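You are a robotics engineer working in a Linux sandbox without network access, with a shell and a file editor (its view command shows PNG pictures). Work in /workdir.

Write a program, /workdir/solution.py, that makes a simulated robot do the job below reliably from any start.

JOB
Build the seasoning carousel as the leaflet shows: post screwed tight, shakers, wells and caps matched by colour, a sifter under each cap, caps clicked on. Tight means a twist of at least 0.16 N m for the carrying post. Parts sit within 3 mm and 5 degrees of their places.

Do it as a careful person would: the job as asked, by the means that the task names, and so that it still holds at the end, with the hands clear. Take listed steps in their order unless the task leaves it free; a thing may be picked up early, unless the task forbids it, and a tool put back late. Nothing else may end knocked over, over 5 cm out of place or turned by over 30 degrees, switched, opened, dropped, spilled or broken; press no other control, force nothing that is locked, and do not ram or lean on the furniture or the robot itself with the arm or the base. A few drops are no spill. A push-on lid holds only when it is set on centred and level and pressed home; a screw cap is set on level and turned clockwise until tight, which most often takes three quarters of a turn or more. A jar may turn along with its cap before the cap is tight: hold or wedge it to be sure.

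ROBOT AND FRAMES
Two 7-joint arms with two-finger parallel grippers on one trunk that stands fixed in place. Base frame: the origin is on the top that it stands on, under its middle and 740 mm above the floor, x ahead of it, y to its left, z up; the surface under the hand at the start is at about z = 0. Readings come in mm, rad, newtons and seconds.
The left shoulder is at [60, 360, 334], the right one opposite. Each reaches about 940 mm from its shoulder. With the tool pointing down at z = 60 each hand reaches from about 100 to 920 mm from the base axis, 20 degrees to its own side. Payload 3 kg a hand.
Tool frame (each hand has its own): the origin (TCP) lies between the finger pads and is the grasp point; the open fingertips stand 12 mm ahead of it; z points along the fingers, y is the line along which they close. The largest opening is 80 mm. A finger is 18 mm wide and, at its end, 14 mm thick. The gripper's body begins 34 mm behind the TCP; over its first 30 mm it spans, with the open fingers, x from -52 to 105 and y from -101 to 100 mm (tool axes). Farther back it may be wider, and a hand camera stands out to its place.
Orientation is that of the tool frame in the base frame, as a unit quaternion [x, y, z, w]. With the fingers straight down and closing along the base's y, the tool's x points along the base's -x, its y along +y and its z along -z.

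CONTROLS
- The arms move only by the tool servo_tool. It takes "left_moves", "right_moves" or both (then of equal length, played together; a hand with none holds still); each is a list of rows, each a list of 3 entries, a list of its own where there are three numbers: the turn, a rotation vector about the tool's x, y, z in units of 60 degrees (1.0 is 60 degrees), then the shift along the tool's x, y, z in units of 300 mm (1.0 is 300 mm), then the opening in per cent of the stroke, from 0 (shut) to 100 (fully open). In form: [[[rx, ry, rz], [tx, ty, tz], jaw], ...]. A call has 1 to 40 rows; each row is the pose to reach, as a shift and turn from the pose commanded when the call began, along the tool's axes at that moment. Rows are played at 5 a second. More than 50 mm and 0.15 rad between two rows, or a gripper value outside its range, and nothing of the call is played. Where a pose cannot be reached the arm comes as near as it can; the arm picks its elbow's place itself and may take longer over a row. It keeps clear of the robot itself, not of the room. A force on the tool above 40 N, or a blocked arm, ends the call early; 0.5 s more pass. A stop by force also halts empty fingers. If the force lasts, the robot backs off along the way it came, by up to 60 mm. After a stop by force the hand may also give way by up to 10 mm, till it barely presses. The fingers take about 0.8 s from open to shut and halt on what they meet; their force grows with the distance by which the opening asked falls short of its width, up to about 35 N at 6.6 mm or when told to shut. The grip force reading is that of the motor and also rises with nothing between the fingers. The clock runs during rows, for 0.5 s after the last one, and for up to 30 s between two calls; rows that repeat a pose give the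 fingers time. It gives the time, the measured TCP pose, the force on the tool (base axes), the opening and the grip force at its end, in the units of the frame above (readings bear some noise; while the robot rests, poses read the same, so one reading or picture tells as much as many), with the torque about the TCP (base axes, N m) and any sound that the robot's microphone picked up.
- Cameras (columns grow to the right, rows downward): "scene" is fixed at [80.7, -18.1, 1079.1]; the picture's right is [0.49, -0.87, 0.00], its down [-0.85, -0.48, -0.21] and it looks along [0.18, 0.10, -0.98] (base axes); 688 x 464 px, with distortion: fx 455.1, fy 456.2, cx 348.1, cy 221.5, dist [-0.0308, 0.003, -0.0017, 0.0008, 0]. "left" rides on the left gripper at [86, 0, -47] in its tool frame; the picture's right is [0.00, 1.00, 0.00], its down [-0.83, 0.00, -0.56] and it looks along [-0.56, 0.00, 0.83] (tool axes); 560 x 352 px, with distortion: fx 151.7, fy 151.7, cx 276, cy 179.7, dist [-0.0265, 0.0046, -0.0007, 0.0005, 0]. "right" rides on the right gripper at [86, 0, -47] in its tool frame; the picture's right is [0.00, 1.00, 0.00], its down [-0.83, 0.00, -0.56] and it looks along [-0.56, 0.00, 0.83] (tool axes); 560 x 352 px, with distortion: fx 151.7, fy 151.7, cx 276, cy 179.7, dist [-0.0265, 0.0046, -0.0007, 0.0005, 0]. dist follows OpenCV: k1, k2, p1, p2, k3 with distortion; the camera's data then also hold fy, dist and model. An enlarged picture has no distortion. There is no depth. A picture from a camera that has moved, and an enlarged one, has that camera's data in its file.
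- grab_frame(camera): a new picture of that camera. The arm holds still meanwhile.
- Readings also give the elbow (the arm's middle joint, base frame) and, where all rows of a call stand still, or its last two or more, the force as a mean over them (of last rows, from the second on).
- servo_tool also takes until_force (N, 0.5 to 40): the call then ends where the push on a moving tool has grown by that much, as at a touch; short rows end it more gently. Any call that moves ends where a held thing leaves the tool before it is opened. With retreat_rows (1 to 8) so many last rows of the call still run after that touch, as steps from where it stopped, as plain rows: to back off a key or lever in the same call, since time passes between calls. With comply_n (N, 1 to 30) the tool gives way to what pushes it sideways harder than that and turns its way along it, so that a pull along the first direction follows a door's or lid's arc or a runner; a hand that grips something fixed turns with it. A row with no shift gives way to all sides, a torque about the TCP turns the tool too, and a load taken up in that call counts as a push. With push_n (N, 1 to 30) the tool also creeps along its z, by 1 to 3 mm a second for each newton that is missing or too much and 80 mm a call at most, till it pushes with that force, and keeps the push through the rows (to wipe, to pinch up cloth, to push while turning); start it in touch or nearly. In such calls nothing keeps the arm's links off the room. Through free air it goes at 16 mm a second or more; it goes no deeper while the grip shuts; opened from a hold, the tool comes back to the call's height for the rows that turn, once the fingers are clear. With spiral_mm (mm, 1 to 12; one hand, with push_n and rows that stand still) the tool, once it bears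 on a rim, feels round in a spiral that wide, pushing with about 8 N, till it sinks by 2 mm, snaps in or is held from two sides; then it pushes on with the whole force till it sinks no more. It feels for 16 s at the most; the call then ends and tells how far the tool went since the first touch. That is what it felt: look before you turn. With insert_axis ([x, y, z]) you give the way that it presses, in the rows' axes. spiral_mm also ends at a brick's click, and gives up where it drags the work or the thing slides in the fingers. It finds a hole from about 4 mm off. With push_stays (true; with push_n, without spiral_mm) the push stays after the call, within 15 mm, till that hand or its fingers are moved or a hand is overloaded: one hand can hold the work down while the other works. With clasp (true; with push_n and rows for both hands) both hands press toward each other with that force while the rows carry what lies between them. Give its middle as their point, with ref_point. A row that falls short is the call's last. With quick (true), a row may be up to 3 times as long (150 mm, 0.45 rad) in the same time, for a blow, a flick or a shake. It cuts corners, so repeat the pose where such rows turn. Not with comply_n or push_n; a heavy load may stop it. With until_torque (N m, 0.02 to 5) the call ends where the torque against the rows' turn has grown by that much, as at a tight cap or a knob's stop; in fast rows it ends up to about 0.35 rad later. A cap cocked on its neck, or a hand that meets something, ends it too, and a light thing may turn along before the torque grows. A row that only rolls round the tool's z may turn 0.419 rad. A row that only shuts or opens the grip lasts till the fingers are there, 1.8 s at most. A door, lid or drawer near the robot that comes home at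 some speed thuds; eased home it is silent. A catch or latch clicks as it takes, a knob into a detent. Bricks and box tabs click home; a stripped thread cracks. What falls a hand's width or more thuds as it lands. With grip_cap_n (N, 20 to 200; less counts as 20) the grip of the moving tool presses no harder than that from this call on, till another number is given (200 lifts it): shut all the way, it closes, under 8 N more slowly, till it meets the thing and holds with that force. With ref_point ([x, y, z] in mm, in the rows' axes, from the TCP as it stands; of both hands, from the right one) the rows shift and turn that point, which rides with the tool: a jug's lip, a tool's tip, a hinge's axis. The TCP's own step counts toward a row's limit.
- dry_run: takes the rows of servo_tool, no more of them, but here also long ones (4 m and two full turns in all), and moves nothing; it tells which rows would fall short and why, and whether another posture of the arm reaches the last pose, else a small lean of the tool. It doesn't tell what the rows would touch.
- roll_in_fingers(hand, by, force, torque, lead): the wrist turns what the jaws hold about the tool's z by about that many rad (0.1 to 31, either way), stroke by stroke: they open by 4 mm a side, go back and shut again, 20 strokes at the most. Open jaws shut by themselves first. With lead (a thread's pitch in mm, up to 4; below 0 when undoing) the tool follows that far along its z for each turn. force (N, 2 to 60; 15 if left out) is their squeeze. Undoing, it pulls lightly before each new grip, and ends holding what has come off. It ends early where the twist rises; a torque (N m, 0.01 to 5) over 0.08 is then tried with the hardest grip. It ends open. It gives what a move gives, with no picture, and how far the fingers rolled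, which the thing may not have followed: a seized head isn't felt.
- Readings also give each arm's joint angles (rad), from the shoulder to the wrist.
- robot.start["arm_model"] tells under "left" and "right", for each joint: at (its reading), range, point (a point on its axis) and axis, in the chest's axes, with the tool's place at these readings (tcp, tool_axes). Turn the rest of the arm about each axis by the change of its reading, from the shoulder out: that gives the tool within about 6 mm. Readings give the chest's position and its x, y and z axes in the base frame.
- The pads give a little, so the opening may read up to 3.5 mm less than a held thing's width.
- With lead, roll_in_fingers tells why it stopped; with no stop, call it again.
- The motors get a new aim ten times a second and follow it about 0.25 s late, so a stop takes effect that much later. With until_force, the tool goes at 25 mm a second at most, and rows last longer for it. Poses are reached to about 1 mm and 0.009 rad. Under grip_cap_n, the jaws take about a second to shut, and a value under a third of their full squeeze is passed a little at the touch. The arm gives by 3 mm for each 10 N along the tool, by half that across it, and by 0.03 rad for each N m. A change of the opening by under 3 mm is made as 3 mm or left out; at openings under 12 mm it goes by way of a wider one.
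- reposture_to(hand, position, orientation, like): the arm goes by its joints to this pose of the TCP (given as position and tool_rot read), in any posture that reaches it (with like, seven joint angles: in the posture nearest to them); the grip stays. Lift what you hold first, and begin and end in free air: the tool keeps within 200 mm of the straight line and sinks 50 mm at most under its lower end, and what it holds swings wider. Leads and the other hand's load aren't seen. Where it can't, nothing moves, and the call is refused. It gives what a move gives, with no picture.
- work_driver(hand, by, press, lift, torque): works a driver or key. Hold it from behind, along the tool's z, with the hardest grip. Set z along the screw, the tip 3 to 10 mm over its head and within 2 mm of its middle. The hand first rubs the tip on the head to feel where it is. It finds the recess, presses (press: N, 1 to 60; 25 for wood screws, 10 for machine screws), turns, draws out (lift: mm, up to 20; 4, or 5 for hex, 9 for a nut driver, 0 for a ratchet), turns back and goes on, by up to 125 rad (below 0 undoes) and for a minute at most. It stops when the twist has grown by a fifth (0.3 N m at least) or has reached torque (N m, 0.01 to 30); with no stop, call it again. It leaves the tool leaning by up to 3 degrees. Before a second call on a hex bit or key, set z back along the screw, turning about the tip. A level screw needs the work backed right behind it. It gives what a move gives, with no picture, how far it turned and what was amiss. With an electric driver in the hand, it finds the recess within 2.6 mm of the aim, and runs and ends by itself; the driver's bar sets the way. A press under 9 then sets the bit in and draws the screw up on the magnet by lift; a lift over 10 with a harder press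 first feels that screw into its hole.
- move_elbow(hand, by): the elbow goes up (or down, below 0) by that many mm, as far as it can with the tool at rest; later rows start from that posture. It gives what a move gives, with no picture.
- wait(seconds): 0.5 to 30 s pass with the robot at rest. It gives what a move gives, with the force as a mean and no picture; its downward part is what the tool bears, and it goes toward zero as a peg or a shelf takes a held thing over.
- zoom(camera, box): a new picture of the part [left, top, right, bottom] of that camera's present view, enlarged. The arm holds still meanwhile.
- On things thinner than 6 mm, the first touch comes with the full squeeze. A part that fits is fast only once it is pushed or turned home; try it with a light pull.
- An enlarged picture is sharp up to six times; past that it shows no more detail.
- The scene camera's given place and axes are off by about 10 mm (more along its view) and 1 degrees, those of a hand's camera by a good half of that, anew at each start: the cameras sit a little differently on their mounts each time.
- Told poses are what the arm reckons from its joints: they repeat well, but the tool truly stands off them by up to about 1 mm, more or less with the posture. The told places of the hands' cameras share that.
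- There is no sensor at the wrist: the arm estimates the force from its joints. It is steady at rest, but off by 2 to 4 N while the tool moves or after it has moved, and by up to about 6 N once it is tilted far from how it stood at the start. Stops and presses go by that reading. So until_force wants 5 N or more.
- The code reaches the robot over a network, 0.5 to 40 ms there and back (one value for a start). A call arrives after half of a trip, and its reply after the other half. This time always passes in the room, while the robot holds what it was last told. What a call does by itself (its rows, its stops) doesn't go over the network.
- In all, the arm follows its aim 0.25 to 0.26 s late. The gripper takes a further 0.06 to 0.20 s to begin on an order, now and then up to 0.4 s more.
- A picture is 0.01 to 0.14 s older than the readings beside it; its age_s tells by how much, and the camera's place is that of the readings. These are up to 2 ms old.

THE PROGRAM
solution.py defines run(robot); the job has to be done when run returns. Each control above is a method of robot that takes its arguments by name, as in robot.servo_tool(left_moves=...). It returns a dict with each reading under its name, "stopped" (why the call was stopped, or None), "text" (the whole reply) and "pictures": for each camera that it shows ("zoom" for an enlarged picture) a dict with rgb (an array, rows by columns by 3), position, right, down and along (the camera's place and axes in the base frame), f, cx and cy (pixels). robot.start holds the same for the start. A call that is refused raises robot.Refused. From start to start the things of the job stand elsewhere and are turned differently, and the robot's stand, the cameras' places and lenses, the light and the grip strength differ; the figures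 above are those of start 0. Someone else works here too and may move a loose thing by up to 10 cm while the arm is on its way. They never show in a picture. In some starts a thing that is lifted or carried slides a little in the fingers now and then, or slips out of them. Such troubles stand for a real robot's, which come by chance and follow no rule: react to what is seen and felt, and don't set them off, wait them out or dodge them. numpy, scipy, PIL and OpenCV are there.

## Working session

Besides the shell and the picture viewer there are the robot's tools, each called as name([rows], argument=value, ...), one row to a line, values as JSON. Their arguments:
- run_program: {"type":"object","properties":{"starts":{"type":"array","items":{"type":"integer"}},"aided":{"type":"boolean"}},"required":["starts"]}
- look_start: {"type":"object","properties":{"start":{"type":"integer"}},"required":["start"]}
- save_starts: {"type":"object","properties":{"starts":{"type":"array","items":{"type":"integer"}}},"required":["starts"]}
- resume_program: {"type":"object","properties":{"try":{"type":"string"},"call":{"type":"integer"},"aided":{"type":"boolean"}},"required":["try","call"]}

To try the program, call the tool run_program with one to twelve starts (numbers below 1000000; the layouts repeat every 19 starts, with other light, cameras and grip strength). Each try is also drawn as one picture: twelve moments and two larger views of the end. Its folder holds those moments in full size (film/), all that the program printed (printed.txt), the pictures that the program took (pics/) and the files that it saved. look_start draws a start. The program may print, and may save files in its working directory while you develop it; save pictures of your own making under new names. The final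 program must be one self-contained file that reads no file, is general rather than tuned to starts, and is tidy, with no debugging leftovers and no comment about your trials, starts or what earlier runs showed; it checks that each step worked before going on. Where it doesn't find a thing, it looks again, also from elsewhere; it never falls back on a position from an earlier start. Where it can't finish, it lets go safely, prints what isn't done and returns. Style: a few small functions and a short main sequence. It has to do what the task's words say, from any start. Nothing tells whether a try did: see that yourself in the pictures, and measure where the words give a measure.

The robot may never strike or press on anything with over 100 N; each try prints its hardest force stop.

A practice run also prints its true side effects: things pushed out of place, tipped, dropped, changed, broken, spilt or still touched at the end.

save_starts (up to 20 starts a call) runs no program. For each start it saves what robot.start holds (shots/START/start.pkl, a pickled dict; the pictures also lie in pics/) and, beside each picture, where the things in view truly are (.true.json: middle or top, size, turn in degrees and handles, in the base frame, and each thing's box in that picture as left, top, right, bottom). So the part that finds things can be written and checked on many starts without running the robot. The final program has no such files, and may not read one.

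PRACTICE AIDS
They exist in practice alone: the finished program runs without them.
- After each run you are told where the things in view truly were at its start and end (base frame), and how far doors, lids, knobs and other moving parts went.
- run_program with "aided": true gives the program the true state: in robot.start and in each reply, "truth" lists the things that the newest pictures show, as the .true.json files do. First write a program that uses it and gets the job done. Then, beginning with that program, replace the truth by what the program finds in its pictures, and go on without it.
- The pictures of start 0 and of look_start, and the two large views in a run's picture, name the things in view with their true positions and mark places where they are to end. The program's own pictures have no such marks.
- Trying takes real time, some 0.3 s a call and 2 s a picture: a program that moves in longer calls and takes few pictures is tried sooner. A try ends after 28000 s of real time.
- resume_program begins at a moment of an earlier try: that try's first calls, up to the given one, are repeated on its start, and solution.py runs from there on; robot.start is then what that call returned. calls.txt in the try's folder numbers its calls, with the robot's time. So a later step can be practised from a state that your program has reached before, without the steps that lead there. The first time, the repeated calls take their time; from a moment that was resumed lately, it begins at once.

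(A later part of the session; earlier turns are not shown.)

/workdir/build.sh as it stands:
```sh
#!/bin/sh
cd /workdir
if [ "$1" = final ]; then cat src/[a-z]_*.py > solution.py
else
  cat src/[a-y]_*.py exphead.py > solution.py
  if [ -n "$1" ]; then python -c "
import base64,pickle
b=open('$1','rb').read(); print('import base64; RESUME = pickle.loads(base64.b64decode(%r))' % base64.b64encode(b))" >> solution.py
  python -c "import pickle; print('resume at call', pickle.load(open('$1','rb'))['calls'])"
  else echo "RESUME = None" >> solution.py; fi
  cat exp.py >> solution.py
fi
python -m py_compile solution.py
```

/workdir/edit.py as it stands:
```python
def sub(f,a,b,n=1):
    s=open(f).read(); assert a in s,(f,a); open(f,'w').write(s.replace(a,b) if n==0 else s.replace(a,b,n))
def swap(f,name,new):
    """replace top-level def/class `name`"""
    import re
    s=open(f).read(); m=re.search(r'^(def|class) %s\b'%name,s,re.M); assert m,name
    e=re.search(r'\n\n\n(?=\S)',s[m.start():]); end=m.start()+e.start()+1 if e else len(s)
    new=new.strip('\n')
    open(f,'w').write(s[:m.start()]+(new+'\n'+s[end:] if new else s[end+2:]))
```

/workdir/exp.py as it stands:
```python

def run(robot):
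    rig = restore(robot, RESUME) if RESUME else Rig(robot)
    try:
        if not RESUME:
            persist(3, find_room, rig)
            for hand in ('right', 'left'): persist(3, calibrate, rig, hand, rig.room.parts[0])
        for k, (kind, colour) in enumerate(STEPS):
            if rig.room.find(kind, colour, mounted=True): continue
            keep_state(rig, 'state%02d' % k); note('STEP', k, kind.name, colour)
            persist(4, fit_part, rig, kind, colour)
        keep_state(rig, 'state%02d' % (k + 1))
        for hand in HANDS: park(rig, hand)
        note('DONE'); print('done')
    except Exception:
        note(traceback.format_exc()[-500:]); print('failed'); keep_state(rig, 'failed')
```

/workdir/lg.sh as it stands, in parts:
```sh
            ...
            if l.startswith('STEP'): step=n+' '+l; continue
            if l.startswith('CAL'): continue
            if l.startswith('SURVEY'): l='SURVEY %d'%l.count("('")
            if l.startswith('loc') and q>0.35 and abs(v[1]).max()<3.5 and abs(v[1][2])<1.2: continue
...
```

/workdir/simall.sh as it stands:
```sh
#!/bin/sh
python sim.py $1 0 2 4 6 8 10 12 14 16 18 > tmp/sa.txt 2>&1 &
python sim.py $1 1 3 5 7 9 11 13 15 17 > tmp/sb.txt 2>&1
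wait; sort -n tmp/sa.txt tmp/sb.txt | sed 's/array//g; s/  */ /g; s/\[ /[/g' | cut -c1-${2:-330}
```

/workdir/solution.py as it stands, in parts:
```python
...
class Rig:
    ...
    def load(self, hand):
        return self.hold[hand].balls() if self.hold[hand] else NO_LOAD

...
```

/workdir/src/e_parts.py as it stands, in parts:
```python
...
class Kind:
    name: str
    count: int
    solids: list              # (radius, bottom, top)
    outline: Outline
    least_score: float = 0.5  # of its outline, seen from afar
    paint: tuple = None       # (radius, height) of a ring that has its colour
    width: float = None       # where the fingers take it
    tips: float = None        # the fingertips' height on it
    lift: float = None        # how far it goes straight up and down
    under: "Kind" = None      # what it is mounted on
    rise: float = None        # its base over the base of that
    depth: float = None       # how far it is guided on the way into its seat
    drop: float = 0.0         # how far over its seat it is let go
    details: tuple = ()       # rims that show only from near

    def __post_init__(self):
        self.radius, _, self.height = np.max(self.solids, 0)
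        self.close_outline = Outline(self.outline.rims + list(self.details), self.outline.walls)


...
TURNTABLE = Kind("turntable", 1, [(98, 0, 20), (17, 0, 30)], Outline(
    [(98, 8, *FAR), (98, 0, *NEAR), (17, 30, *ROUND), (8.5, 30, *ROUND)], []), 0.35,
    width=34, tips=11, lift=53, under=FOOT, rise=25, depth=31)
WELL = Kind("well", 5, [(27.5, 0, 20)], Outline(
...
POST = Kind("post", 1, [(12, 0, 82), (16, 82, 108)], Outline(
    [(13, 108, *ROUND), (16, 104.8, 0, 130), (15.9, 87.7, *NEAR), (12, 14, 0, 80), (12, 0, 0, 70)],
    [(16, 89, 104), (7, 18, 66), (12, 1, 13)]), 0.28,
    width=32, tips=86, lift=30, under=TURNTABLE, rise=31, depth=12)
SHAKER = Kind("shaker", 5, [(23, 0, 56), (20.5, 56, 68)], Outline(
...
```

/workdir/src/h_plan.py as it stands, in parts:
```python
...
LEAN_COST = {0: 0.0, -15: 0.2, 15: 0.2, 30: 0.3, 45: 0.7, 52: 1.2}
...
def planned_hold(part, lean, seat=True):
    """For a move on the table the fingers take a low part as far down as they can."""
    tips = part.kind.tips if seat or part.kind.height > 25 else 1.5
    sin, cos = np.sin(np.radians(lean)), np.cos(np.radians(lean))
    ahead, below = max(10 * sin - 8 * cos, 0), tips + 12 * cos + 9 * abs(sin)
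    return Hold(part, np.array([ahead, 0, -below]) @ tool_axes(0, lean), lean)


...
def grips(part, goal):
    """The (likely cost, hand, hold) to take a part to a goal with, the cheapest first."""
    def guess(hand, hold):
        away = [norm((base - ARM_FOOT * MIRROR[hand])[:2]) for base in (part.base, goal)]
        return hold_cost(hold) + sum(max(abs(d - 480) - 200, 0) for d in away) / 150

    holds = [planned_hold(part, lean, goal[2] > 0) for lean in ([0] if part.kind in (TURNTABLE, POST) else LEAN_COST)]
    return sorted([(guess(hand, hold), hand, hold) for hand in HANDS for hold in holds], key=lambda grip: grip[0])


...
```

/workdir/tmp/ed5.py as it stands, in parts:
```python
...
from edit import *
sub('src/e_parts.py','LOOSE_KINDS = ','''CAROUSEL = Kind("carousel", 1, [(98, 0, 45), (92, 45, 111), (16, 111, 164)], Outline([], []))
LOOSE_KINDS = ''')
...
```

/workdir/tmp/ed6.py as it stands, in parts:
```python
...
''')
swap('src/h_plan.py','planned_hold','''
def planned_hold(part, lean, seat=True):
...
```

```bash
cd /workdir && time ./simall.sh 0 420
```

```text
Still running in the background as job /tmp/bash_jobs.1000/e64f45a6cbc3 (pid 5799).
```

View /workdir/start0/pics/000_scene.png

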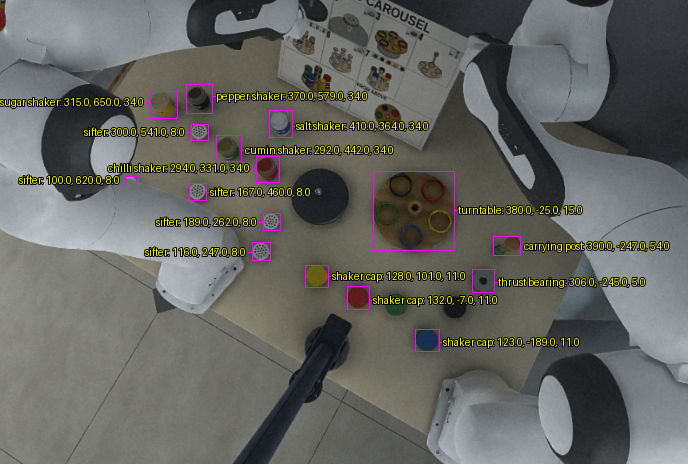

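```bash
cat /tmp/bash_jobs.1000/e64f45a6cbc3/stdout /tmp/bash_jobs.1000/e64f45a6cbc3/stderr
```

```text
0 ok 345 calls 82s bea2.5 cap2.8 sif3.2 | aside sifter [188 260]>[220 28]; aside sifter [164 458]>[340 -12]
1 ok 342 calls 73s cap2.8 tur3.3 cap4.2 | aside yellow cap [181 -323]>[440 152]; aside sifter [299 -87]>[480 252]; !! no clear way for the right arm
2 FAIL turntable [([520., -500.])] 105 calls 25s tur0.9 cap1.4 bea2.4 | aside red shaker [411 -161]>[300 140]; aside yellow cap [135 -230]>[420 260]; aside turntable [414 -428]>[360 -480]; !! the turntable cannot be brought to its seat; aside turntable [360 -480]>[520 -500]; aside turntable [520 -500]>[360 -480]
3 ok 333 calls 78s sha2.4 cap2.4 sif4.3 | aside sifter [211 341]>[320 -184]; aside sifter [166 266]>[420 -224]
4 ok 333 calls 77s sif3.6 sha3.6 sif4.5 | aside red shaker [353 311]>[320 -196]; aside sifter [156 217]>[240 -136]
5 ok 327 calls 67s cap2.3 sha2.5 sif6.5 | aside sifter [160 231]>[360 -204]; aside sifter [127 449]>[340 -4]
6 ok 337 calls 74s sif2.6 cap3.3 sif5.9 | aside red shaker [349 148]>[420 332]; aside sifter [110 54]>[220 -128]; aside sifter [170 321]>[400 -128]
7 ok 364 calls 74s bea2.5 sif2.8 sif2.9 | aside yellow cap [165 203]>[320 -200]; aside sifter [163 283]>[400 -280]; aside sifter [148 535]>[340 0]
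8 ok 342 calls 75s sif2.5 sif2.6 cap2.7 | aside sifter [144 261]>[320 -200]; aside sifter [215 530]>[340 0]
9 ok 342 calls 78s cap3.0 sif3.3 cap3.7 | aside yellow cap [217 -331]>[280 -592]; aside sifter [168 -181]>[180 -92]
10 ok 372 calls 92s sif3.0 sha3.6 sif3.6 | aside red shaker [302 322]>[240 -20]; aside sifter [160 296]>[340 -180]; aside sifter [181 379]>[340 0]; aside sifter [141 451]>[340 0]
11 ok 374 calls 78s bea2.4 sha2.6 sif6.4 | aside red shaker [309 305]>[280 -72]; aside red cap [306 307]>[320 -172]; aside sifter [186 263]>[300 8]; aside sifter [117 459]>[340 -12]
12 ok 356 calls 74s sif2.2 sha2.6 cap3.0 | aside sifter [220 309]>[340 -204]; aside sifter [145 248]>[360 -304]; aside sifter [131 511]>[320 -4]
13 ok 379 calls 72s cap3.2 sif5.9 sif6.8 | aside red shaker [297 -98]>[260 -16]; aside red cap [199 -340]>[260 -596]; aside yellow cap [144 -261]>[180 -16]; aside sifter [96 -49]>[300 -16]; aside sifter [108 36]>[280 24]
14 ok 336 calls 54s sif2.0 bea2.4 sif3.9 | aside sifter [151 283]>[460 572]; aside sifter [179 153]>[500 -268]
15 ok 314 calls 58s cap2.7 sif2.9 cap3.7 | aside sifter [173 317]>[340 92]
16 ok 365 calls 65s cap2.0 sif2.2 bea2.4 | aside yellow cap [182 154]>[280 -132]; aside sifter [229 303]>[260 -12]; aside sifter [141 225]>[500 -192]; aside sifter [166 464]>[340 -12]
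17 ok 343 calls 46s bea2.4 sif2.6 cap6.7 | aside sifter [183 -51]>[320 100]; aside sifter [101 59]>[340 80]; aside blue cap [143 -443]>[360 80]
18 ok 387 calls 60s sha3.1 sif3.2 sif4.4 | aside red shaker [330 309]>[320 -212]; aside yellow cap [182 164]>[520 -232]; aside sifter [161 245]>[400 -292]; aside sifter [140 447]>[320 -12]

real	11m18.235s
user	20m7.895s
sys	1m26.418s
```

```bash
cd /workdir && cat > tmp/ed.py <<'E'
import sys; sys.path[:0]=['.']
from edit import *
sub('src/h_plan.py','''    holds = [planned_hold(part, lean, goal[2] > 0) for lean in ([0] if part.kind in (TURNTABLE, POST) else LEAN_COST)]
''','''    holds = [planned_hold(part, lean, goal[2] > 0) for lean in LEAN_COST if abs(lean) <= part.kind.most_lean]
''')
sub('src/e_parts.py','''    lift: float = None ''','''    most_lean: float = 90.0   # of the fingers on it (degrees)
    lift: float = None ''')
sub('src/e_parts.py','width=34, tips=11, lift=53','width=34, tips=11, most_lean=15, lift=53')
sub('src/e_parts.py','width=32, tips=86, lift=30','width=32, tips=86, most_lean=0, lift=30')
E
python tmp/ed.py && (timeout 250 python sim.py 0 2 & timeout 250 python sim.py 1 2; wait)
```

```text
2 ok 339 calls 53s cap2.7 cap2.9 cap3.3 | aside red shaker [ 411 -161]>[300 140]; aside yellow cap [ 135 -230]>[420 260]; MOVED green shaker [381. -10.]; MOVED green cap [ 156. -450.]
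2 ok 340 calls 57s cap2.8 cap4.1 sif4.2 | aside red shaker [ 411 -161]>[300 140]; aside yellow cap [ 135 -230]>[420 260]
```

```bash
cd /workdir && python - <<'E'
from edit import *
sub('lg.sh',"            if l.startswith('CAL'): continue\n","            if l.startswith(('CAL','ref')) or l.startswith('PLAN') and 'None' in l: continue\n")
E
./build.sh && echo built
```

```text
built
```

run_program(starts=[1,2], aided=true)

```text
start 1: the program ran to its end; ended at 262 s after 162 calls; force stops 0; side effects: none; picture: runs/024_start1/film.png
truly, at the start (base frame, mm): thrust bearing middle [301.0, -636.0, 5.0], turned -70.0 degrees; turntable middle [380.0, -425.0, 15.0], turned -70.0 degrees; salt shaker middle [406.0, 31.0, 34.0], turned -76.0 degrees; sifter middle [300.0, -86.0, 8.0], turned -66.0 degrees; sugar shaker middle [361.0, 238.0, 34.0], turned -125.0 degrees; sifter middle [178.0, -30.0, 8.0], turned -106.0 degrees; chilli shaker middle [402.0, -73.0, 34.0], turned -110.0 degrees; sifter middle [133.0, 64.0, 8.0], turned -81.0 degrees; pepper shaker middle [286.0, 82.0, 34.0], turned -97.0 degrees; sifter middle [287.0, 151.0, 8.0], turned -94.0 degrees; cumin shaker middle [328.0, 8.0, 34.0], turned -117.0 degrees; sifter middle [152.0, 190.0, 8.0], turned -68.0 degrees; carrying post middle [372.0, -633.0, 54.0], turned -79.0 degrees; shaker cap middle [157.0, -567.0, 11.0], turned -90.0 degrees; shaker cap middle [181.0, -323.0, 11.0], turned -111.0 degrees; shaker cap middle [211.0, -417.0, 11.0], turned -114.0 degrees
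truly, at the end (base frame, mm): thrust bearing middle [300.0, -211.0, 21.0], turned 27.0 degrees; turntable middle [380.0, -425.0, 15.0], turned -70.0 degrees; salt shaker middle [406.0, 31.0, 34.0], turned -76.0 degrees; sifter middle [300.0, -86.0, 8.0], turned -66.0 degrees; sugar shaker middle [361.0, 238.0, 34.0], turned -125.0 degrees; sifter middle [178.0, -30.0, 8.0], turned -106.0 degrees; chilli shaker middle [402.0, -73.0, 34.0], turned -110.0 degrees; sifter middle [133.0, 64.0, 8.0], turned -81.0 degrees; pepper shaker middle [286.0, 82.0, 34.0], turned -97.0 degrees; sifter middle [287.0, 151.0, 8.0], turned -94.0 degrees; cumin shaker middle [328.0, 8.0, 34.0], turned -117.0 degrees; sifter middle [152.0, 190.0, 8.0], turned -68.0 degrees; carrying post middle [372.0, -633.0, 54.0], turned -79.0 degrees; shaker cap middle [157.0, -567.0, 11.0], turned -90.0 degrees; shaker cap middle [181.0, -323.0, 11.0], turned -111.0 degrees; shaker cap middle [211.0, -417.0, 11.0], turned -114.0 degrees
failed

start 2: the program ran to its end; ended at 1305 s after 803 calls; force stops 1, the hardest at 41 N; side effects: sc cap cumin is still touched; picture: runs/024_start2/film.png
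truly, at the start (base frame, mm): thrust bearing middle [334.0, -642.0, 5.0], turned -118.0 degrees; turntable middle [414.0, -427.0, 15.0], turned -72.0 degrees; salt shaker middle [421.0, 18.0, 34.0], turned -83.0 degrees; sifter middle [174.0, -93.0, 8.0], turned -81.0 degrees; sugar shaker middle [298.0, 237.0, 34.0], turned -62.0 degrees; sifter middle [215.0, -27.0, 8.0], turned -62.0 degrees; chilli shaker middle [411.0, -159.0, 34.0], turned -86.0 degrees; sifter middle [290.0, -62.0, 8.0], turned -94.0 degrees; pepper shaker middle [401.0, 117.0, 34.0], turned -76.0 degrees; sifter middle [226.0, 71.0, 8.0], turned -66.0 degrees; cumin shaker middle [340.0, 35.0, 34.0], turned -112.0 degrees; sifter middle [110.0, 213.0, 8.0], turned -63.0 degrees; carrying post middle [431.0, -642.0, 54.0], turned -120.0 degrees; shaker cap middle [141.0, -593.0, 11.0], turned -104.0 degrees; shaker cap middle [134.0, -230.0, 11.0], turned -82.0 degrees; shaker cap middle [198.0, -384.0, 11.0], turned -128.0 degrees
truly, at the end (base frame, mm): turntable middle [301.0, -210.0, 40.0], turned -45.0 degrees; salt shaker middle [254.0, -257.0, 67.0], turned -56.0 degrees; sugar shaker middle [330.0, -269.0, 67.0], turned -61.0 degrees; chilli shaker middle [367.0, -199.0, 67.0], turned -8.0 degrees; sifter middle [330.0, -270.0, 101.0], turned -62.0 degrees; pepper shaker middle [313.0, -144.0, 67.0], turned -132.0 degrees; cumin shaker middle [332.0, 46.0, 63.0], turned -98.0 degrees; carrying post middle [300.0, -209.0, 110.0], turned -111.0 degrees; shaker cap middle [254.0, -257.0, 101.0], turned -145.0 degrees; shaker cap middle [330.0, -269.0, 101.0], turned 81.0 degrees; shaker cap middle [367.0, -199.0, 101.0], turned -117.0 degrees; shaker cap middle [313.0, -144.0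, 101.0], turned -48.0 degrees; shaker cap middle [332.0, 47.0, 96.0], turned -3.0 degrees; leaflet middle [592.0, -59.0, 133.0], turned -90.0 degrees; carousel foot middle [300.0, -209.0, 34.0], turned -90.0 degrees
failed
```

```bash
cd /workdir && ./lg.sh 024_start1 220; tail -5 runs/024_start1/log.txt | cut -c1-300; ./lg.sh 024_start2 260 | grep -v "^[0-9]* hold.*q 0.[3-9]" | tail -70
```

```text
== 024_start1
86 STEP 0 bearing
102 SURVEY 18
129 STEP 1 turntable
137 servo_tool left {'until_force': 12.0} [186.1 -321.1 51.3] F [2.2 -0.3 1.9] T [0.15 0.03 -0.39] w 60.1 left hand out of reach, approached as far as the arm can: row 15 (row 15: the arm would meet the robot's body; short b
138 !! fit_part the left hand fell short
144 servo_tool left {'until_force': 12.0} [185.8 -321.1 50.6] F [2.6 1.2 0.5] T [-0.11 0.09 -0.15] w 60.1 left hand out of reach, approached as far as the arm can: row 16 (row 16: the arm would meet the robot's body; short b
145 !! fit_part the left hand fell short
154 servo_tool right {'until_force': 12.0} [185.6 -321.1 50.6] F [-0.3 -2. 1.6] T [0.11 -0.06 0.21] w 60.1 right hand out of reach, approached as far as the arm can: row 15 (row 15: the arm would meet the robot's body; short
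155 !! fit_part the right hand fell short
156 PLAN yellow cap [181. -323. 0.] -> [440. 152. 0.] right 45 cost 3.5 8.0s
161 servo_tool right {'until_force': 12.0} [185.5 -320.7 50.7] F [0.2 -0.5 2.4] T [-0.04 -0.02 0.18] w 60.1 right hand out of reach, approached as far as the arm can: row 15 (row 15: the arm would meet the robot's body; shor
162 !! fit_part the right hand fell short
162 ARMS) / 2)
<run_path>.Trouble: the right hand fell short
    ~~~~~~~~^^^^^^^^^^^^^^^^^^^^^^^
  File "solution.py", line 1220, in approach
    raise Trouble(f"the {hand} hand fell short")
<run_path>.Trouble: the right hand fell short

== 024_start2
85 STEP 0 bearing
101 SURVEY 18
127 STEP 1 turntable
202 hold turntable [0. 0. 0. 0.] at [301.2 -209.3 24.4] q 0.24 #22 TRUE (-1.1 0.4 0.6) tilt 0
207 STEP 2 post
230 lower [-0.8 -0.4 5.] w 31.6
231 roll fingers rolled: 19.897 | strokes: 7
232 roll fingers rolled: 5.236 | strokes: 4 | stopped: the twist at the wrist rose to the torque asked for
239 STEP 3 shaker blue
365 STEP 7 shaker green
459 STEP 10 sifter red
482 lower [1.6 0.1 -0.6] w 39.6
554 STEP 13 cap blue
555 PLAN blue cap [141. -592. 0.] -> [249. -251. 88.] right 52 cost 4.2 3.5s
583 servo_tool right {} [251. -254.5 109.2] F [-5.3 -8.3 21.5] T [0.43 0.02 -0.28] w 49.3 heard: snap
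589 STEP 14 cap yellow
621 servo_tool left {} [326.8 -273.3 107.9] F [2.2 -2.3 17.1] T [0.09 0.21 -0.09] w 49.1 heard: snap
627 STEP 15 cap red
635 servo_tool left {'until_force': 12.0} [200.5 -384. 61.4] F [1.7 -1.9 2.9] T [0.16 -0.1 -0.27] w 60.1 left hand out of reach, approached as far as the arm can: row 14 (row 14: the arm would meet the robot's body; short by 4.0 mm and 0.0 rad)
636 !! fit_part the left hand fell short
637 !! fit_part no clear way for the left arm
667 servo_tool right {} [369.8 -203.2 109.4] F [1. -2.9 15.] T [0.29 -0.08 -0.21] w 48.9 heard: snap
673 STEP 16 cap black
701 servo_tool right {} [317.2 -142.3 109.2] F [1.8 2. 18.8] T [0.21 -0.23 -0.42] w 49.3 heard: snap
707 STEP 17 cap green
731 lower [-0.1 -0. 9.5] w 48.7
734 servo_tool right {'push_n': 8, 'spiral_mm': 3, } [237.8 -178.3 111.] F [0.1 2.6 2.8] T [-0.14 -0.12 -0.45] w 48.7 the right tool went since the first touch: [-4.1, -4.8, -1.2] | heard: snap | stopped in row 3 (right hand): it sank and bears again, or is held f
744 servo_tool right {} [238. -177.4 105.3] F [-1.7 3.9 4.3] T [-0.26 -0.06 -0.41] w 48.9 stops so far: 1, the hardest at 41 N | stopped in row 3 (right hand): the force on the tool passed its limit at 41 N (the readings are from after the stop); the commanded pos
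745 servo_tool right {} [238.9 -177.5 139.6] F [0.3 3.5 -1.8] T [-0.55 -0.07 -0.37] w 48.9 stops so far: 1, the hardest at 41 N
746 servo_tool right {} [216. -128.4 194.1] F [-0.7 2.4 -3.1] T [-0.48 -0.19 -0.6] w 48.9 stops so far: 1, the hardest at 41 N
749 loc green sifter [236.9 -174. 93.1] d [-6.5 0.7 0.1] q 0.74 #138
752 servo_tool right {'until_force': 12.0} [236.3 -172.6 139.9] F [0.1 4. -1.6] T [-0.43 -0.15 -0.56] w 48.9 stops so far: 1, the hardest at 41 N
753 lower [-0.3 0.1 8.5] w 48.9
756 servo_tool right {'push_n': 8, 'spiral_mm': 3, } [239.6 -175.7 105.6] F [-0.5 3. 0.4] T [-0.29 -0.18 -0.44] w 48.9 the right tool went since the first touch: [3.2, -3.3, -11.4] | stops so far: 1, the hardest at 41 N | stopped in row 3 (right hand): it sank and
757 servo_tool right {'until_force': 7.0} [239.5 -175.6 105.4] F [-0.1 2.8 3.2] T [-0.28 -0.17 -0.51] w 48.9 stops so far: 1, the hardest at 41 N
760 servo_tool right {} [239.6 -175.3 105.1] F [-2.1 1.9 9.3] T [-0.24 -0.17 -0.51] w 48.9 stops so far: 1, the hardest at 41 N
761 servo_tool right {} [239.6 -175.2 105.] F [-1.6 1.7 18.1] T [-0.25 -0.25 -0.52] w 48.9 stops so far: 1, the hardest at 41 N
762 servo_tool right {} [239.5 -175. 104.7] F [-2.9 2.4 28.2] T [-0.32 -0.27 -0.56] w 48.9 stops so far: 1, the hardest at 41 N
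763 servo_tool right {} [239.5 -174.5 104.5] F [-5.3 3. 34.1] T [-0.33 -0.18 -0.55] w 48.9 stops so far: 1, the hardest at 41 N
764 servo_tool right {} [240.5 -178.7 133.3] F [1. 3.5 -4.4] T [-0.68 0. -0.56] w 48.9 stops so far: 1, the hardest at 41 N
765 servo_tool right {} [240.7 -178.6 141.] F [-0.8 3.2 -3.2] T [-0.56 0.02 -0.36] w 48.9 stops so far: 1, the hardest at 41 N
766 servo_tool right {} [216.1 -127.4 194.7] F [0.6 2.5 -2.5] T [-0.36 -0.04 -0.45] w 48.9 stops so far: 1, the hardest at 41 N
772 servo_tool right {'until_force': 12.0} [236.2 -173.3 139.4] F [0.2 4.1 -2.9] T [-0.54 -0.09 -0.4] w 48.9 stops so far: 1, the hardest at 41 N
773 lower [-0.5 1.6 8.5] w 48.9
776 servo_tool right {'push_n': 8, 'spiral_mm': 3, } [238.5 -174.6 105.7] F [0.3 2. 0.7] T [-0.14 0.04 -0.29] w 48.9 the right tool went since the first touch: [2.8, -3.4, -11.1] | stops so far: 1, the hardest at 41 N | stopped in row 3 (right hand): it sank and b
777 servo_tool right {'until_force': 7.0} [238.5 -174.4 105.4] F [0.1 1.7 2.8] T [-0.14 0.1 -0.22] w 48.9 stops so far: 1, the hardest at 41 N
780 servo_tool right {} [238.7 -174.2 105.] F [-0.4 2.6 8.7] T [-0.12 0.1 -0.26] w 48.9 stops so far: 1, the hardest at 41 N
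781 servo_tool right {} [238.7 -173.8 104.7] F [-1. 1.6 18.2] T [-0.17 0.05 -0.27] w 48.9 stops so far: 1, the hardest at 41 N
782 servo_tool right {} [238.7 -173.7 104.6] F [-2.7 2.3 28.1] T [-0.21 -0.01 -0.31] w 48.9 stops so far: 1, the hardest at 41 N
783 servo_tool right {} [238.8 -173.5 104.5] F [-3.6 3.1 34.5] T [-0.2 0.03 -0.41] w 48.9 stops so far: 1, the hardest at 41 N
784 servo_tool right {} [239.6 -176.7 133.7] F [-0.4 4. -3.] T [-0.4 -0.29 -0.61] w 48.9 stops so far: 1, the hardest at 41 N
785 servo_tool right {} [240.3 -177. 141.4] F [0.9 2.2 -2.4] T [-0.22 -0.21 -0.55] w 48.9 stops so far: 1, the hardest at 41 N
786 servo_tool right {} [216.9 -128.2 193.9] F [-0.1 3. -3.5] T [-0.53 -0.29 -0.46] w 48.9 stops so far: 1, the hardest at 41 N
786 !! fit_part the green cap does not go into its seat
790 servo_tool right {'until_force': 12.0} [220.5 4.9 73.8] F [1. 3.2 -0.3] T [-0.58 0.18 -0.39] w 48.9 stops so far: 1, the hardest at 41 N | stopped in row 11 (right hand): TOUCH
790 !! lower the right hand met something
791 servo_tool right {} [218.7 34. 102.2] F [-1.1 2.9 -1.9] T [-0.48 -0.11 -0.23] w 48.9 stops so far: 1, the hardest at 41 N
791 !! fit_part the right hand met something
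796 servo_tool right {'until_force': 12.0} [245. 43.2 73.9] F [0.5 -0.4 -0.1] T [0.36 -0.09 -0.15] w 48.9 stops so far: 1, the hardest at 41 N | stopped in row 11 (right hand): TOUCH
796 !! lower the right hand met something
797 servo_tool right {} [273.3 47.3 102.5] F [1.1 0.4 -1.] T [0.1 -0.07 -0.36] w 48.9 stops so far: 1, the hardest at 41 N
797 !! fit_part the right hand met something
802 servo_tool right {'until_force': 12.0} [305.5 43.5 74.1] F [0.1 -1.1 0.4] T [0.25 -0.19 -0.31] w 48.9 stops so far: 1, the hardest at 41 N | stopped in row 11 (right hand): TOUCH
802 !! lower the right hand met something
803 servo_tool right {} [334.5 46.8 102.8] F [-0.6 -0.2 -1.4] T [0.05 -0.19 -0.34] w 48.9 stops so far: 1, the hardest at 41 N
803 !! fit_part the right hand met something
803 ^^^^^^^^^^^^^^^^^^^^^^^^^^^^^^^^^^^^^^^^^^^^^^^^^^
<run_path>.Lost: the right hand met something
```

```bash
cd /workdir && awk '$1>=707 && $1<=750' runs/024_start2/log.txt | sed 's/  */ /g' | cut -c1-520; echo; awk '$1>=554 && $1<=706' runs/024_start2/log.txt | sed 's/  */ /g' | grep -v "servo_tool\|ref\|PLAN" | cut -c1-200
```

```text
 707 1160 loc black cap [ 316.6 -144.5 88.1] d [-0.5 -2.2 0.1] q 0.53 #130
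 707 1160 STEP 17 cap green
 708 1162 PLAN green cap [ 123. -483. 0.] -> [ 244. -175. 88.] right 45 cost 3.2 0.8s
 712 1166 loc green cap [ 123.3 -484.4 0. ] d [ 0.3 -1.4 0. ] q 0.74 #131
 715 1171 loc green cap [ 123. -484.3 -0. ] d [-0.3 0.1 -0. ] q 0.76 #132
 719 1176 ref
 719 1176 hold green cap [0. 0. 0. 0.] at [ 122.9 -484.1 -0. ] q 0.79 #133 TRUE (136.5 -225.9 89.0) tilt 0
 727 1186 loc green sifter [ 243.5 -174.7 93.1] d [-0.5 0.2 0.1] q 0.83 #134
 729 1188 hold green cap [0. 0. 0. 0.] at [ 217.3 -129. 171.9] q 0.78 #135 TRUE (123.9 -33.5 -82.3) tilt 0
 731 1194 lower [-0.1 -0. 9.5] w 48.7
 733 1195 hold green cap [0. 0. 0. 0.] at [ 243.3 -174.5 99.7] q 0.80 #136 TRUE (71.4 -33.2 -10.1) tilt 0
 734 1210 servo_tool right {'push_n': 8, 'spiral_mm': 3, 'insert_axis': [-0.7077735811300933, 0.0022151629605542955, 0.706435878836389]} [ 237.8 -178.3 111. ] F [0.1 2.6 2.8] T [-0.14 -0.12 -0.45] w 48.7 the right tool went since the first touch: [-4.1, -4.8, -1.2] | heard: snap | stopped in row 3 (right hand): it sank and bears again, or is held from two sides; the commanded pose is now the measured one
 737 1212 hold green cap [0. 0. 0. 0.] at [ 239. -178.7 88.9] q 0.79 #137 TRUE (76.3 -24.2 0.0) tilt 1
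 744 1220 servo_tool right {} [ 238. -177.4 105.3] F [-1.7 3.9 4.3] T [-0.26 -0.06 -0.41] w 48.9 stops so far: 1, the hardest at 41 N | stopped in row 3 (right hand): the force on the tool passed its limit at 41 N (the readings are from after the stop); the commanded pose is now the measured one
 745 1222 servo_tool right {} [ 238.9 -177.5 139.6] F [ 0.3 3.5 -1.8] T [-0.55 -0.07 -0.37] w 48.9 stops so far: 1, the hardest at 41 N
 746 1223 servo_tool right {} [ 216. -128.4 194.1] F [-0.7 2.4 -3.1] T [-0.48 -0.19 -0.6 ] w 48.9 stops so far: 1, the hardest at 41 N
 749 1225 loc green sifter [ 236.9 -174. 93.1] d [-6.5 0.7 0.1] q 0.74 #138

 554 933 loc sifter [ 242.9 -172.9 93.1] d [0.3 0.2 0.1] q 0.74 #101
 554 933 STEP 13 cap blue
 561 946 loc blue cap [ 141.5 -593.7 0. ] d [ 0.5 -1.7 0. ] q 0.79 #102
 564 951 loc blue cap [ 141.1 -593.9 0. ] d [-0.4 -0.2 0. ] q 0.84 #103
 568 955 hold blue cap [0. 0. 0. 0.] at [ 141. -594.2 -0.3] q 0.83 #104 TRUE (0.1 -0.1 -0.2) tilt 0
 574 963 loc blue sifter [ 249.7 -251.6 93.2] d [ 0.8 -0.2 0.2] q 0.78 #105
 576 964 hold blue cap [0. 0. 0. 0.] at [ 278.6 -302.8 165.1] q 0.85 #106 TRUE (1.0 0.1 0.4) tilt 1
 578 972 lower [0.4 0.1 0.4] w 49.3
 580 973 hold blue cap [0. 0. 0. 0.] at [ 249.9 -251.4 90.4] q 0.86 #107 TRUE (0.8 0.7 0.1) tilt 0
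 589 984 loc blue cap [ 249.9 -252.1 88.1] d [ 0.5 -0.2 0.1] q 0.59 #108
 589 984 STEP 14 cap yellow
 596 998 loc yellow cap [301.2 141.4 0. ] d [-0.5 -0.1 0. ] q 0.90 #109
 599 1003 loc yellow cap [301. 141.2 -0.1] d [-0.2 -0.2 -0.1] q 0.78 #110
 603 1008 hold yellow cap [0. 0. 0. 0.] at [301.5 141.4 -0. ] q 0.86 #111 TRUE (0.2 0.6 -0.5) tilt 0
 609 1016 loc yellow sifter [ 326.2 -271.6 93.1] d [-0.6 -2.3 0.1] q 0.79 #112
 611 1017 hold yellow cap [0. 0. 0. 0.] at [ 346.3 -271.5 191.3] q 0.88 #113 TRUE (0.2 0.6 0.2) tilt 0
 613 1025 lower [ 0.2 -0.6 0.1] w 49.1
 615 1026 hold yellow cap [0. 0. 0. 0.] at [ 326. -271.9 90.3] q 0.86 #114 TRUE (-0.0 0.2 0.2) tilt 0
 627 1041 loc yellow cap [ 326.3 -270.8 88.1] d [-0.6 2.6 0.1] q 0.51 #115
 627 1041 STEP 15 cap red
 634 1050 loc red cap [ 198.1 -384.1 -0.1] d [ 1.1 -0.1 -0.1] q 0.83 #116
 636 1055 !! fit_part the left hand fell short
 637 1056 !! fit_part no clear way for the left arm
 646 1075 loc red cap [ 198.2 -384.6 -0. ] d [ 0.2 -0.5 -0. ] q 0.80 #117
 649 1080 loc red cap [ 197.8 -384.3 0. ] d [-0.5 0.2 0. ] q 0.83 #118
 653 1084 hold red cap [0. 0. 0. 0.] at [ 197.9 -384.6 -0.1] q 0.81 #119 TRUE (-0.3 0.4 0.6) tilt 0
 658 1090 loc red sifter [ 368.4 -202.8 93.1] d [0.9 0.9 0.1] q 0.93 #120
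 660 1092 hold red cap [0. 0. 0. 0.] at [ 416.6 -223.5 171.6] q 0.83 #121 TRUE (0.8 -0.3 0.9) tilt 1
 662 1100 lower [ 0.2 -0.5 -0.6] w 48.9
 664 1100 hold red cap [0. 0. 0. 0.] at [ 368.5 -203.2 89.4] q 0.86 #122 TRUE (0.5 0.0 1.1) tilt 0
 673 1111 loc red cap [ 368.2 -203.6 88. ] d [-0.3 -0.8 0. ] q 0.55 #123
 673 1111 STEP 16 cap black
 678 1121 loc black cap [ 219.5 -703.6 0. ] d [ 0.5 -1.6 0. ] q 0.85 #124
 681 1126 loc black cap [ 219.5 -703.9 -0. ] d [-0. -0.3 -0. ] q 0.71 #125
 685 1130 hold black cap [0. 0. 0. 0.] at [ 219.5 -704.1 0.2] q 0.69 #126 TRUE (-162.6 -415.8 87.2) tilt 0
 691 1138 loc black sifter [ 316.3 -144.3 93.1] d [-0.7 -0.6 0.1] q 0.76 #127
 693 1139 hold black cap [0. 0. 0. 0.] at [ 353.3 -134.1 184. ] q 0.72 #128 TRUE (3.9 70.1 -94.6) tilt 0
 695 1147 lower [0.7 0.9 0.2] w 49.3
 697 1148 hold black cap [0. 0. 0. 0.] at [ 317. -143.5 90.2] q 0.66 #129 TRUE (-33.7 70.7 -0.4) tilt 0
```

```bash
cd /workdir && sed -n '130,160p' runs/024_start1/calls.txt | cut -c1-200; grep -n "out of reach" runs/024_start*/log.txt | sed 's/  */ /g' | cut -c1-420; grep PLAN runs/024_start1/log.txt; cat tmp/t12.py | head -60
```

```text
130 190.1 s servo_tool
131 193.6 s reposture_to
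132 195.1 s reposture_to
133 197.4 s reposture_to
134 199.6 s reposture_to
135 200.7 s wait
136 200.7 s zoom
137 204.4 s servo_tool
138 205.9 s servo_tool
139 207.5 s servo_tool
140 211.2 s reposture_to
141 212.3 s reposture_to
142 213.3 s wait
143 213.3 s zoom
144 217.2 s servo_tool
145 218.7 s servo_tool
146 220.1 s servo_tool
147 228.3 s reposture_to
148 230.3 s reposture_to
149 232.1 s reposture_to
150 233.7 s reposture_to
151 235.2 s reposture_to
152 236.2 s wait
153 236.3 s zoom
154 239.9 s servo_tool
155 241.4 s servo_tool
156 242.8 s servo_tool
157 253.7 s reposture_to
158 255.7 s reposture_to
159 256.7 s wait
160 256.8 s zoom
runs/024_start1/log.txt:18: 137 204 servo_tool left {'until_force': 12.0} [ 186.1 -321.1 51.3] F [ 2.2 -0.3 1.9] T [ 0.15 0.03 -0.39] w 60.1 left hand out of reach, approached as far as the arm can: row 15 (row 15: the arm would meet the robot's body; short by 6.0 mm and 0.0 rad)
runs/024_start1/log.txt:22: 144 217 servo_tool left {'until_force': 12.0} [ 185.8 -321.1 50.6] F [2.6 1.2 0.5] T [-0.11 0.09 -0.15] w 60.1 left hand out of reach, approached as far as the arm can: row 16 (row 16: the arm would meet the robot's body; short by 5.0 mm and 0.0 rad)
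runs/024_start1/log.txt:26: 154 240 servo_tool right {'until_force': 12.0} [ 185.6 -321.1 50.6] F [-0.3 -2. 1.6] T [ 0.11 -0.06 0.21] w 60.1 right hand out of reach, approached as far as the arm can: row 15 (row 15: the arm would meet the robot's body; short by 4.0 mm and 0.0 rad)
runs/024_start1/log.txt:30: 161 260 servo_tool right {'until_force': 12.0} [ 185.5 -320.7 50.7] F [ 0.2 -0.5 2.4] T [-0.04 -0.02 0.18] w 60.1 right hand out of reach, approached as far as the arm can: row 15 (row 15: the arm would meet the robot's body; short by 4.0 mm and 0.0 rad)
runs/024_start2/log.txt:192: 635 1054 servo_tool left {'until_force': 12.0} [ 200.5 -384. 61.4] F [ 1.7 -1.9 2.9] T [ 0.16 -0.1 -0.27] w 60.1 left hand out of reach, approached as far as the arm can: row 14 (row 14: the arm would meet the robot's body; short by 4.0 mm and 0.0 rad)
 102   136 PLAN bearing [ 302. -637.    0.] -> [ 300. -210.   23.] right 30 cost 2.4 2.5s
 130   190 PLAN yellow cap [ 181. -323.    0.] -> [440. 152.   0.] left 45 cost 2.8 1.1s
 139   208 PLAN yellow cap [ 181. -323.    0.] -> [440. 152.   0.] left 45 cost 2.7 0.9s
 146   220 PLAN yellow cap [ 181. -323.    0.] -> [440. 152.   0.] right 45 cost 3.4 5.6s
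 156   243 PLAN yellow cap [ 181. -323.    0.] -> [440. 152.   0.] right 45 cost 3.5 8.0s
import sys; sys.path[:0]=['.','tmp']
from why import *
rig=failed(2); part=rig.room.find(TURNTABLE)[0]; hold=planned_hold(part,0); hand='right'; base=seat_of(rig.room,TURNTABLE,'')[1]
print([(str(p),p.base[:2].round()) for p in rig.room.parts if norm(p.base-base)<230], rig.room.leaflet)
axes = tool_axes(np.arange(0, 360, 7.5), hold.lean)
grip, over, back = stops(hold, base, axes)
q, index = postures(hand, grip, axes, 24)
arm, parts = glide_gaps(rig, hand, hold, q[:, None])
good = rig.random.permutation(np.flatnonzero((arm > 1) & (parts > 2)))[:250]
q, index = q[good], index[good]
for stop in (over, back): q = follow(hand, q, stop[index], axes[index], 3)[:, -1]
run = glide_in(hand, q, hold, base, axes[index])
swing = np.abs(np.diff(run, axis=1)).max((1, 2))
arm, parts = glide_gaps(rig, hand, hold, run)
loaded = glide_gaps(rig, hand, hold, run[:, :4], hold.balls())[1]
end_arm, end_parts = rig.gaps(hand, q, FULL_GAP, hold.balls(), (hold.part,), other=PARKED)
for n,v in dict(swing=swing,arm=arm,parts=parts,loaded=loaded,end_arm=end_arm,end_parts=end_parts).items(): print(n,np.percentile(v,[0,50,100]))
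c,r,l=place_balls(hand,q,np.r_[finger_balls(80),hold.balls()])
b=lambda a,b: ball_gap(c[:,a],r[a],c[:,b],r[b]).max()
print(b(l<=2,(l==5)|(l==6)),b((l>=1)&(l<=4),l>=8),b(l==0,l>=8),b(l==5,(l>=8)&(r<40)), rig.room.fixed_gap(c[:,l>=3],r[l>=3]).max())
k=arm.argmax(); print(run[k], index[k]*7.5)
c,r,l=place_balls(hand,run[k],finger_balls(44)); m=l>=3
print(self_gap(c,r,l), rig.room.fixed_gap(c[:,m],r[m]), joint_room(run[k]))
print(np.percentile(joint_room(run).min(1),[0,25,50,75,100]))
c,r,l=place_balls(hand,q,finger_balls(44)); fg=rig.room.fixed_gap(c[:,m],r[m]); print(np.percentile(fg,[0,25,50,75,100])); print(np.c_[q,fg,self_gap(c,r,l),swing][np.argsort(-joint_room(run).min(1))[:6]])
```

```bash
cd /workdir && ls runs/023_start8; head -c 2500 runs/023_start8/log.txt; echo; head -c 1500 runs/023_start8/printed.txt; ls *.py; grep -n "dry_run" *.py tmp/*.py | head
```

```text
calls.txt
film
film.png
log.txt
ov
pics
printed.txt
probe.pkl
solution.py

dev.py
devlib.py
edit.py
exp.py
exp_full.py
exphead.py
kin0.py
mont.py
sim.py
solution.py
devlib.py:33:        return s.r.dry_run(**{h + '_moves': s.rows(h, p, R, step=4000, turn=7)})
```

```bash
cd /workdir && sed -n '/^def run/,$p' runs/023_start8/solution.py; python - <<'E'
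import pickle
P=pickle.load(open('runs/023_start8/probe.pkl','rb')); print(len(P)); print(P[0]); print(P[5])
E
```

```text
def run(robot):
    import re
    rig = restore(robot, RESUME); rig.room.leaflet = (520., 330., 0.08, 470.)
    R = np.random.default_rng(3); out = []; hand = 'left'; foot = ARM_FOOT * MIRROR[hand]
    park(rig, 'right')
    for k in range(60):
        if len(out) > 520: break
        az = R.uniform(-1.6, 1.7); lean = R.choice([-15, 0, 0, 15, 30, 45, 60])
        yaws = np.degrees(az) + (180 if lean > 0 else 0 if lean < 0 else R.choice([0, 90, 180, 270])) + R.uniform(-50, 50, 6)
        p = foot + R.uniform(190, 240) * heading(np.array(az)) + 130 * UP
        try: go_to_any(rig, hand, np.tile(p, (6, 1)), tool_axes(yaws, lean))
        except Trouble: continue
        for j in range(14):
            goal = foot + R.uniform(60, 110) * heading(np.array(az + R.uniform(-.4, .4))) + R.uniform(15, 90) * UP
            axes = tool_axes(rig.yaw(hand) + R.uniform(-20, 20), lean + R.uniform(-5, 5))
            rig.jaw[hand] = 52
            rows = rig.rows(hand, goal, axes, 1.0)
            r = rig.call('dry_run', left_moves=rows)
            out.append((rig.joints(hand), goal, axes, len(rows), r['text']))
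        rig.jaw[hand] = 80
        pickle.dump(out, open('probe.pkl', 'wb'))
532
(array([-0.216, -0.206,  1.372,  2.759, -2.669, -0.463, -0.454]), array([ 70.88075085, 295.22388789,  53.7555137 ]), array([[ 0.33890679, -0.94080594,  0.00513456],
       [-0.94069799, -0.33894569, -0.01425192],
       [ 0.01514863,  0.        , -0.99988525]]), 40, "left hand would fall short: row 9, 10, 11, 12, 13, 14, 15, 16, 17, 18, 19, 20, 21, 22, 23, 24, 25, 26, 27, 28, 29, 30, 31, 32, 33, 34, 35, 36, 37, 38, 39, 40 (row 9: the arm would meet the robot's body; short by 4.0 mm and 0.0 rad; no clear posture reaches the last pose from here)")
(array([-0.216, -0.206,  1.372,  2.759, -2.669, -0.463, -0.454]), array([ 84.62186675, 294.08921836,  37.3622318 ]), array([[ 0.53332845, -0.84565518,  0.02069022],
       [-0.84501953, -0.53372963, -0.03278213],
       [ 0.03876536,  0.        , -0.99924834]]), 40, "left hand would fall short: row 9, 10, 11, 12, 13, 14, 15, 16, 17, 18, 19, 20, 21, 22, 23, 24, 25, 26, 27, 28, 29, 30, 31, 32, 33, 34, 35, 36, 37, 38, 39, 40 (row 9: the arm would meet the robot's body; short by 5.0 mm and 0.0 rad; no clear posture reaches the last pose from here)")
```

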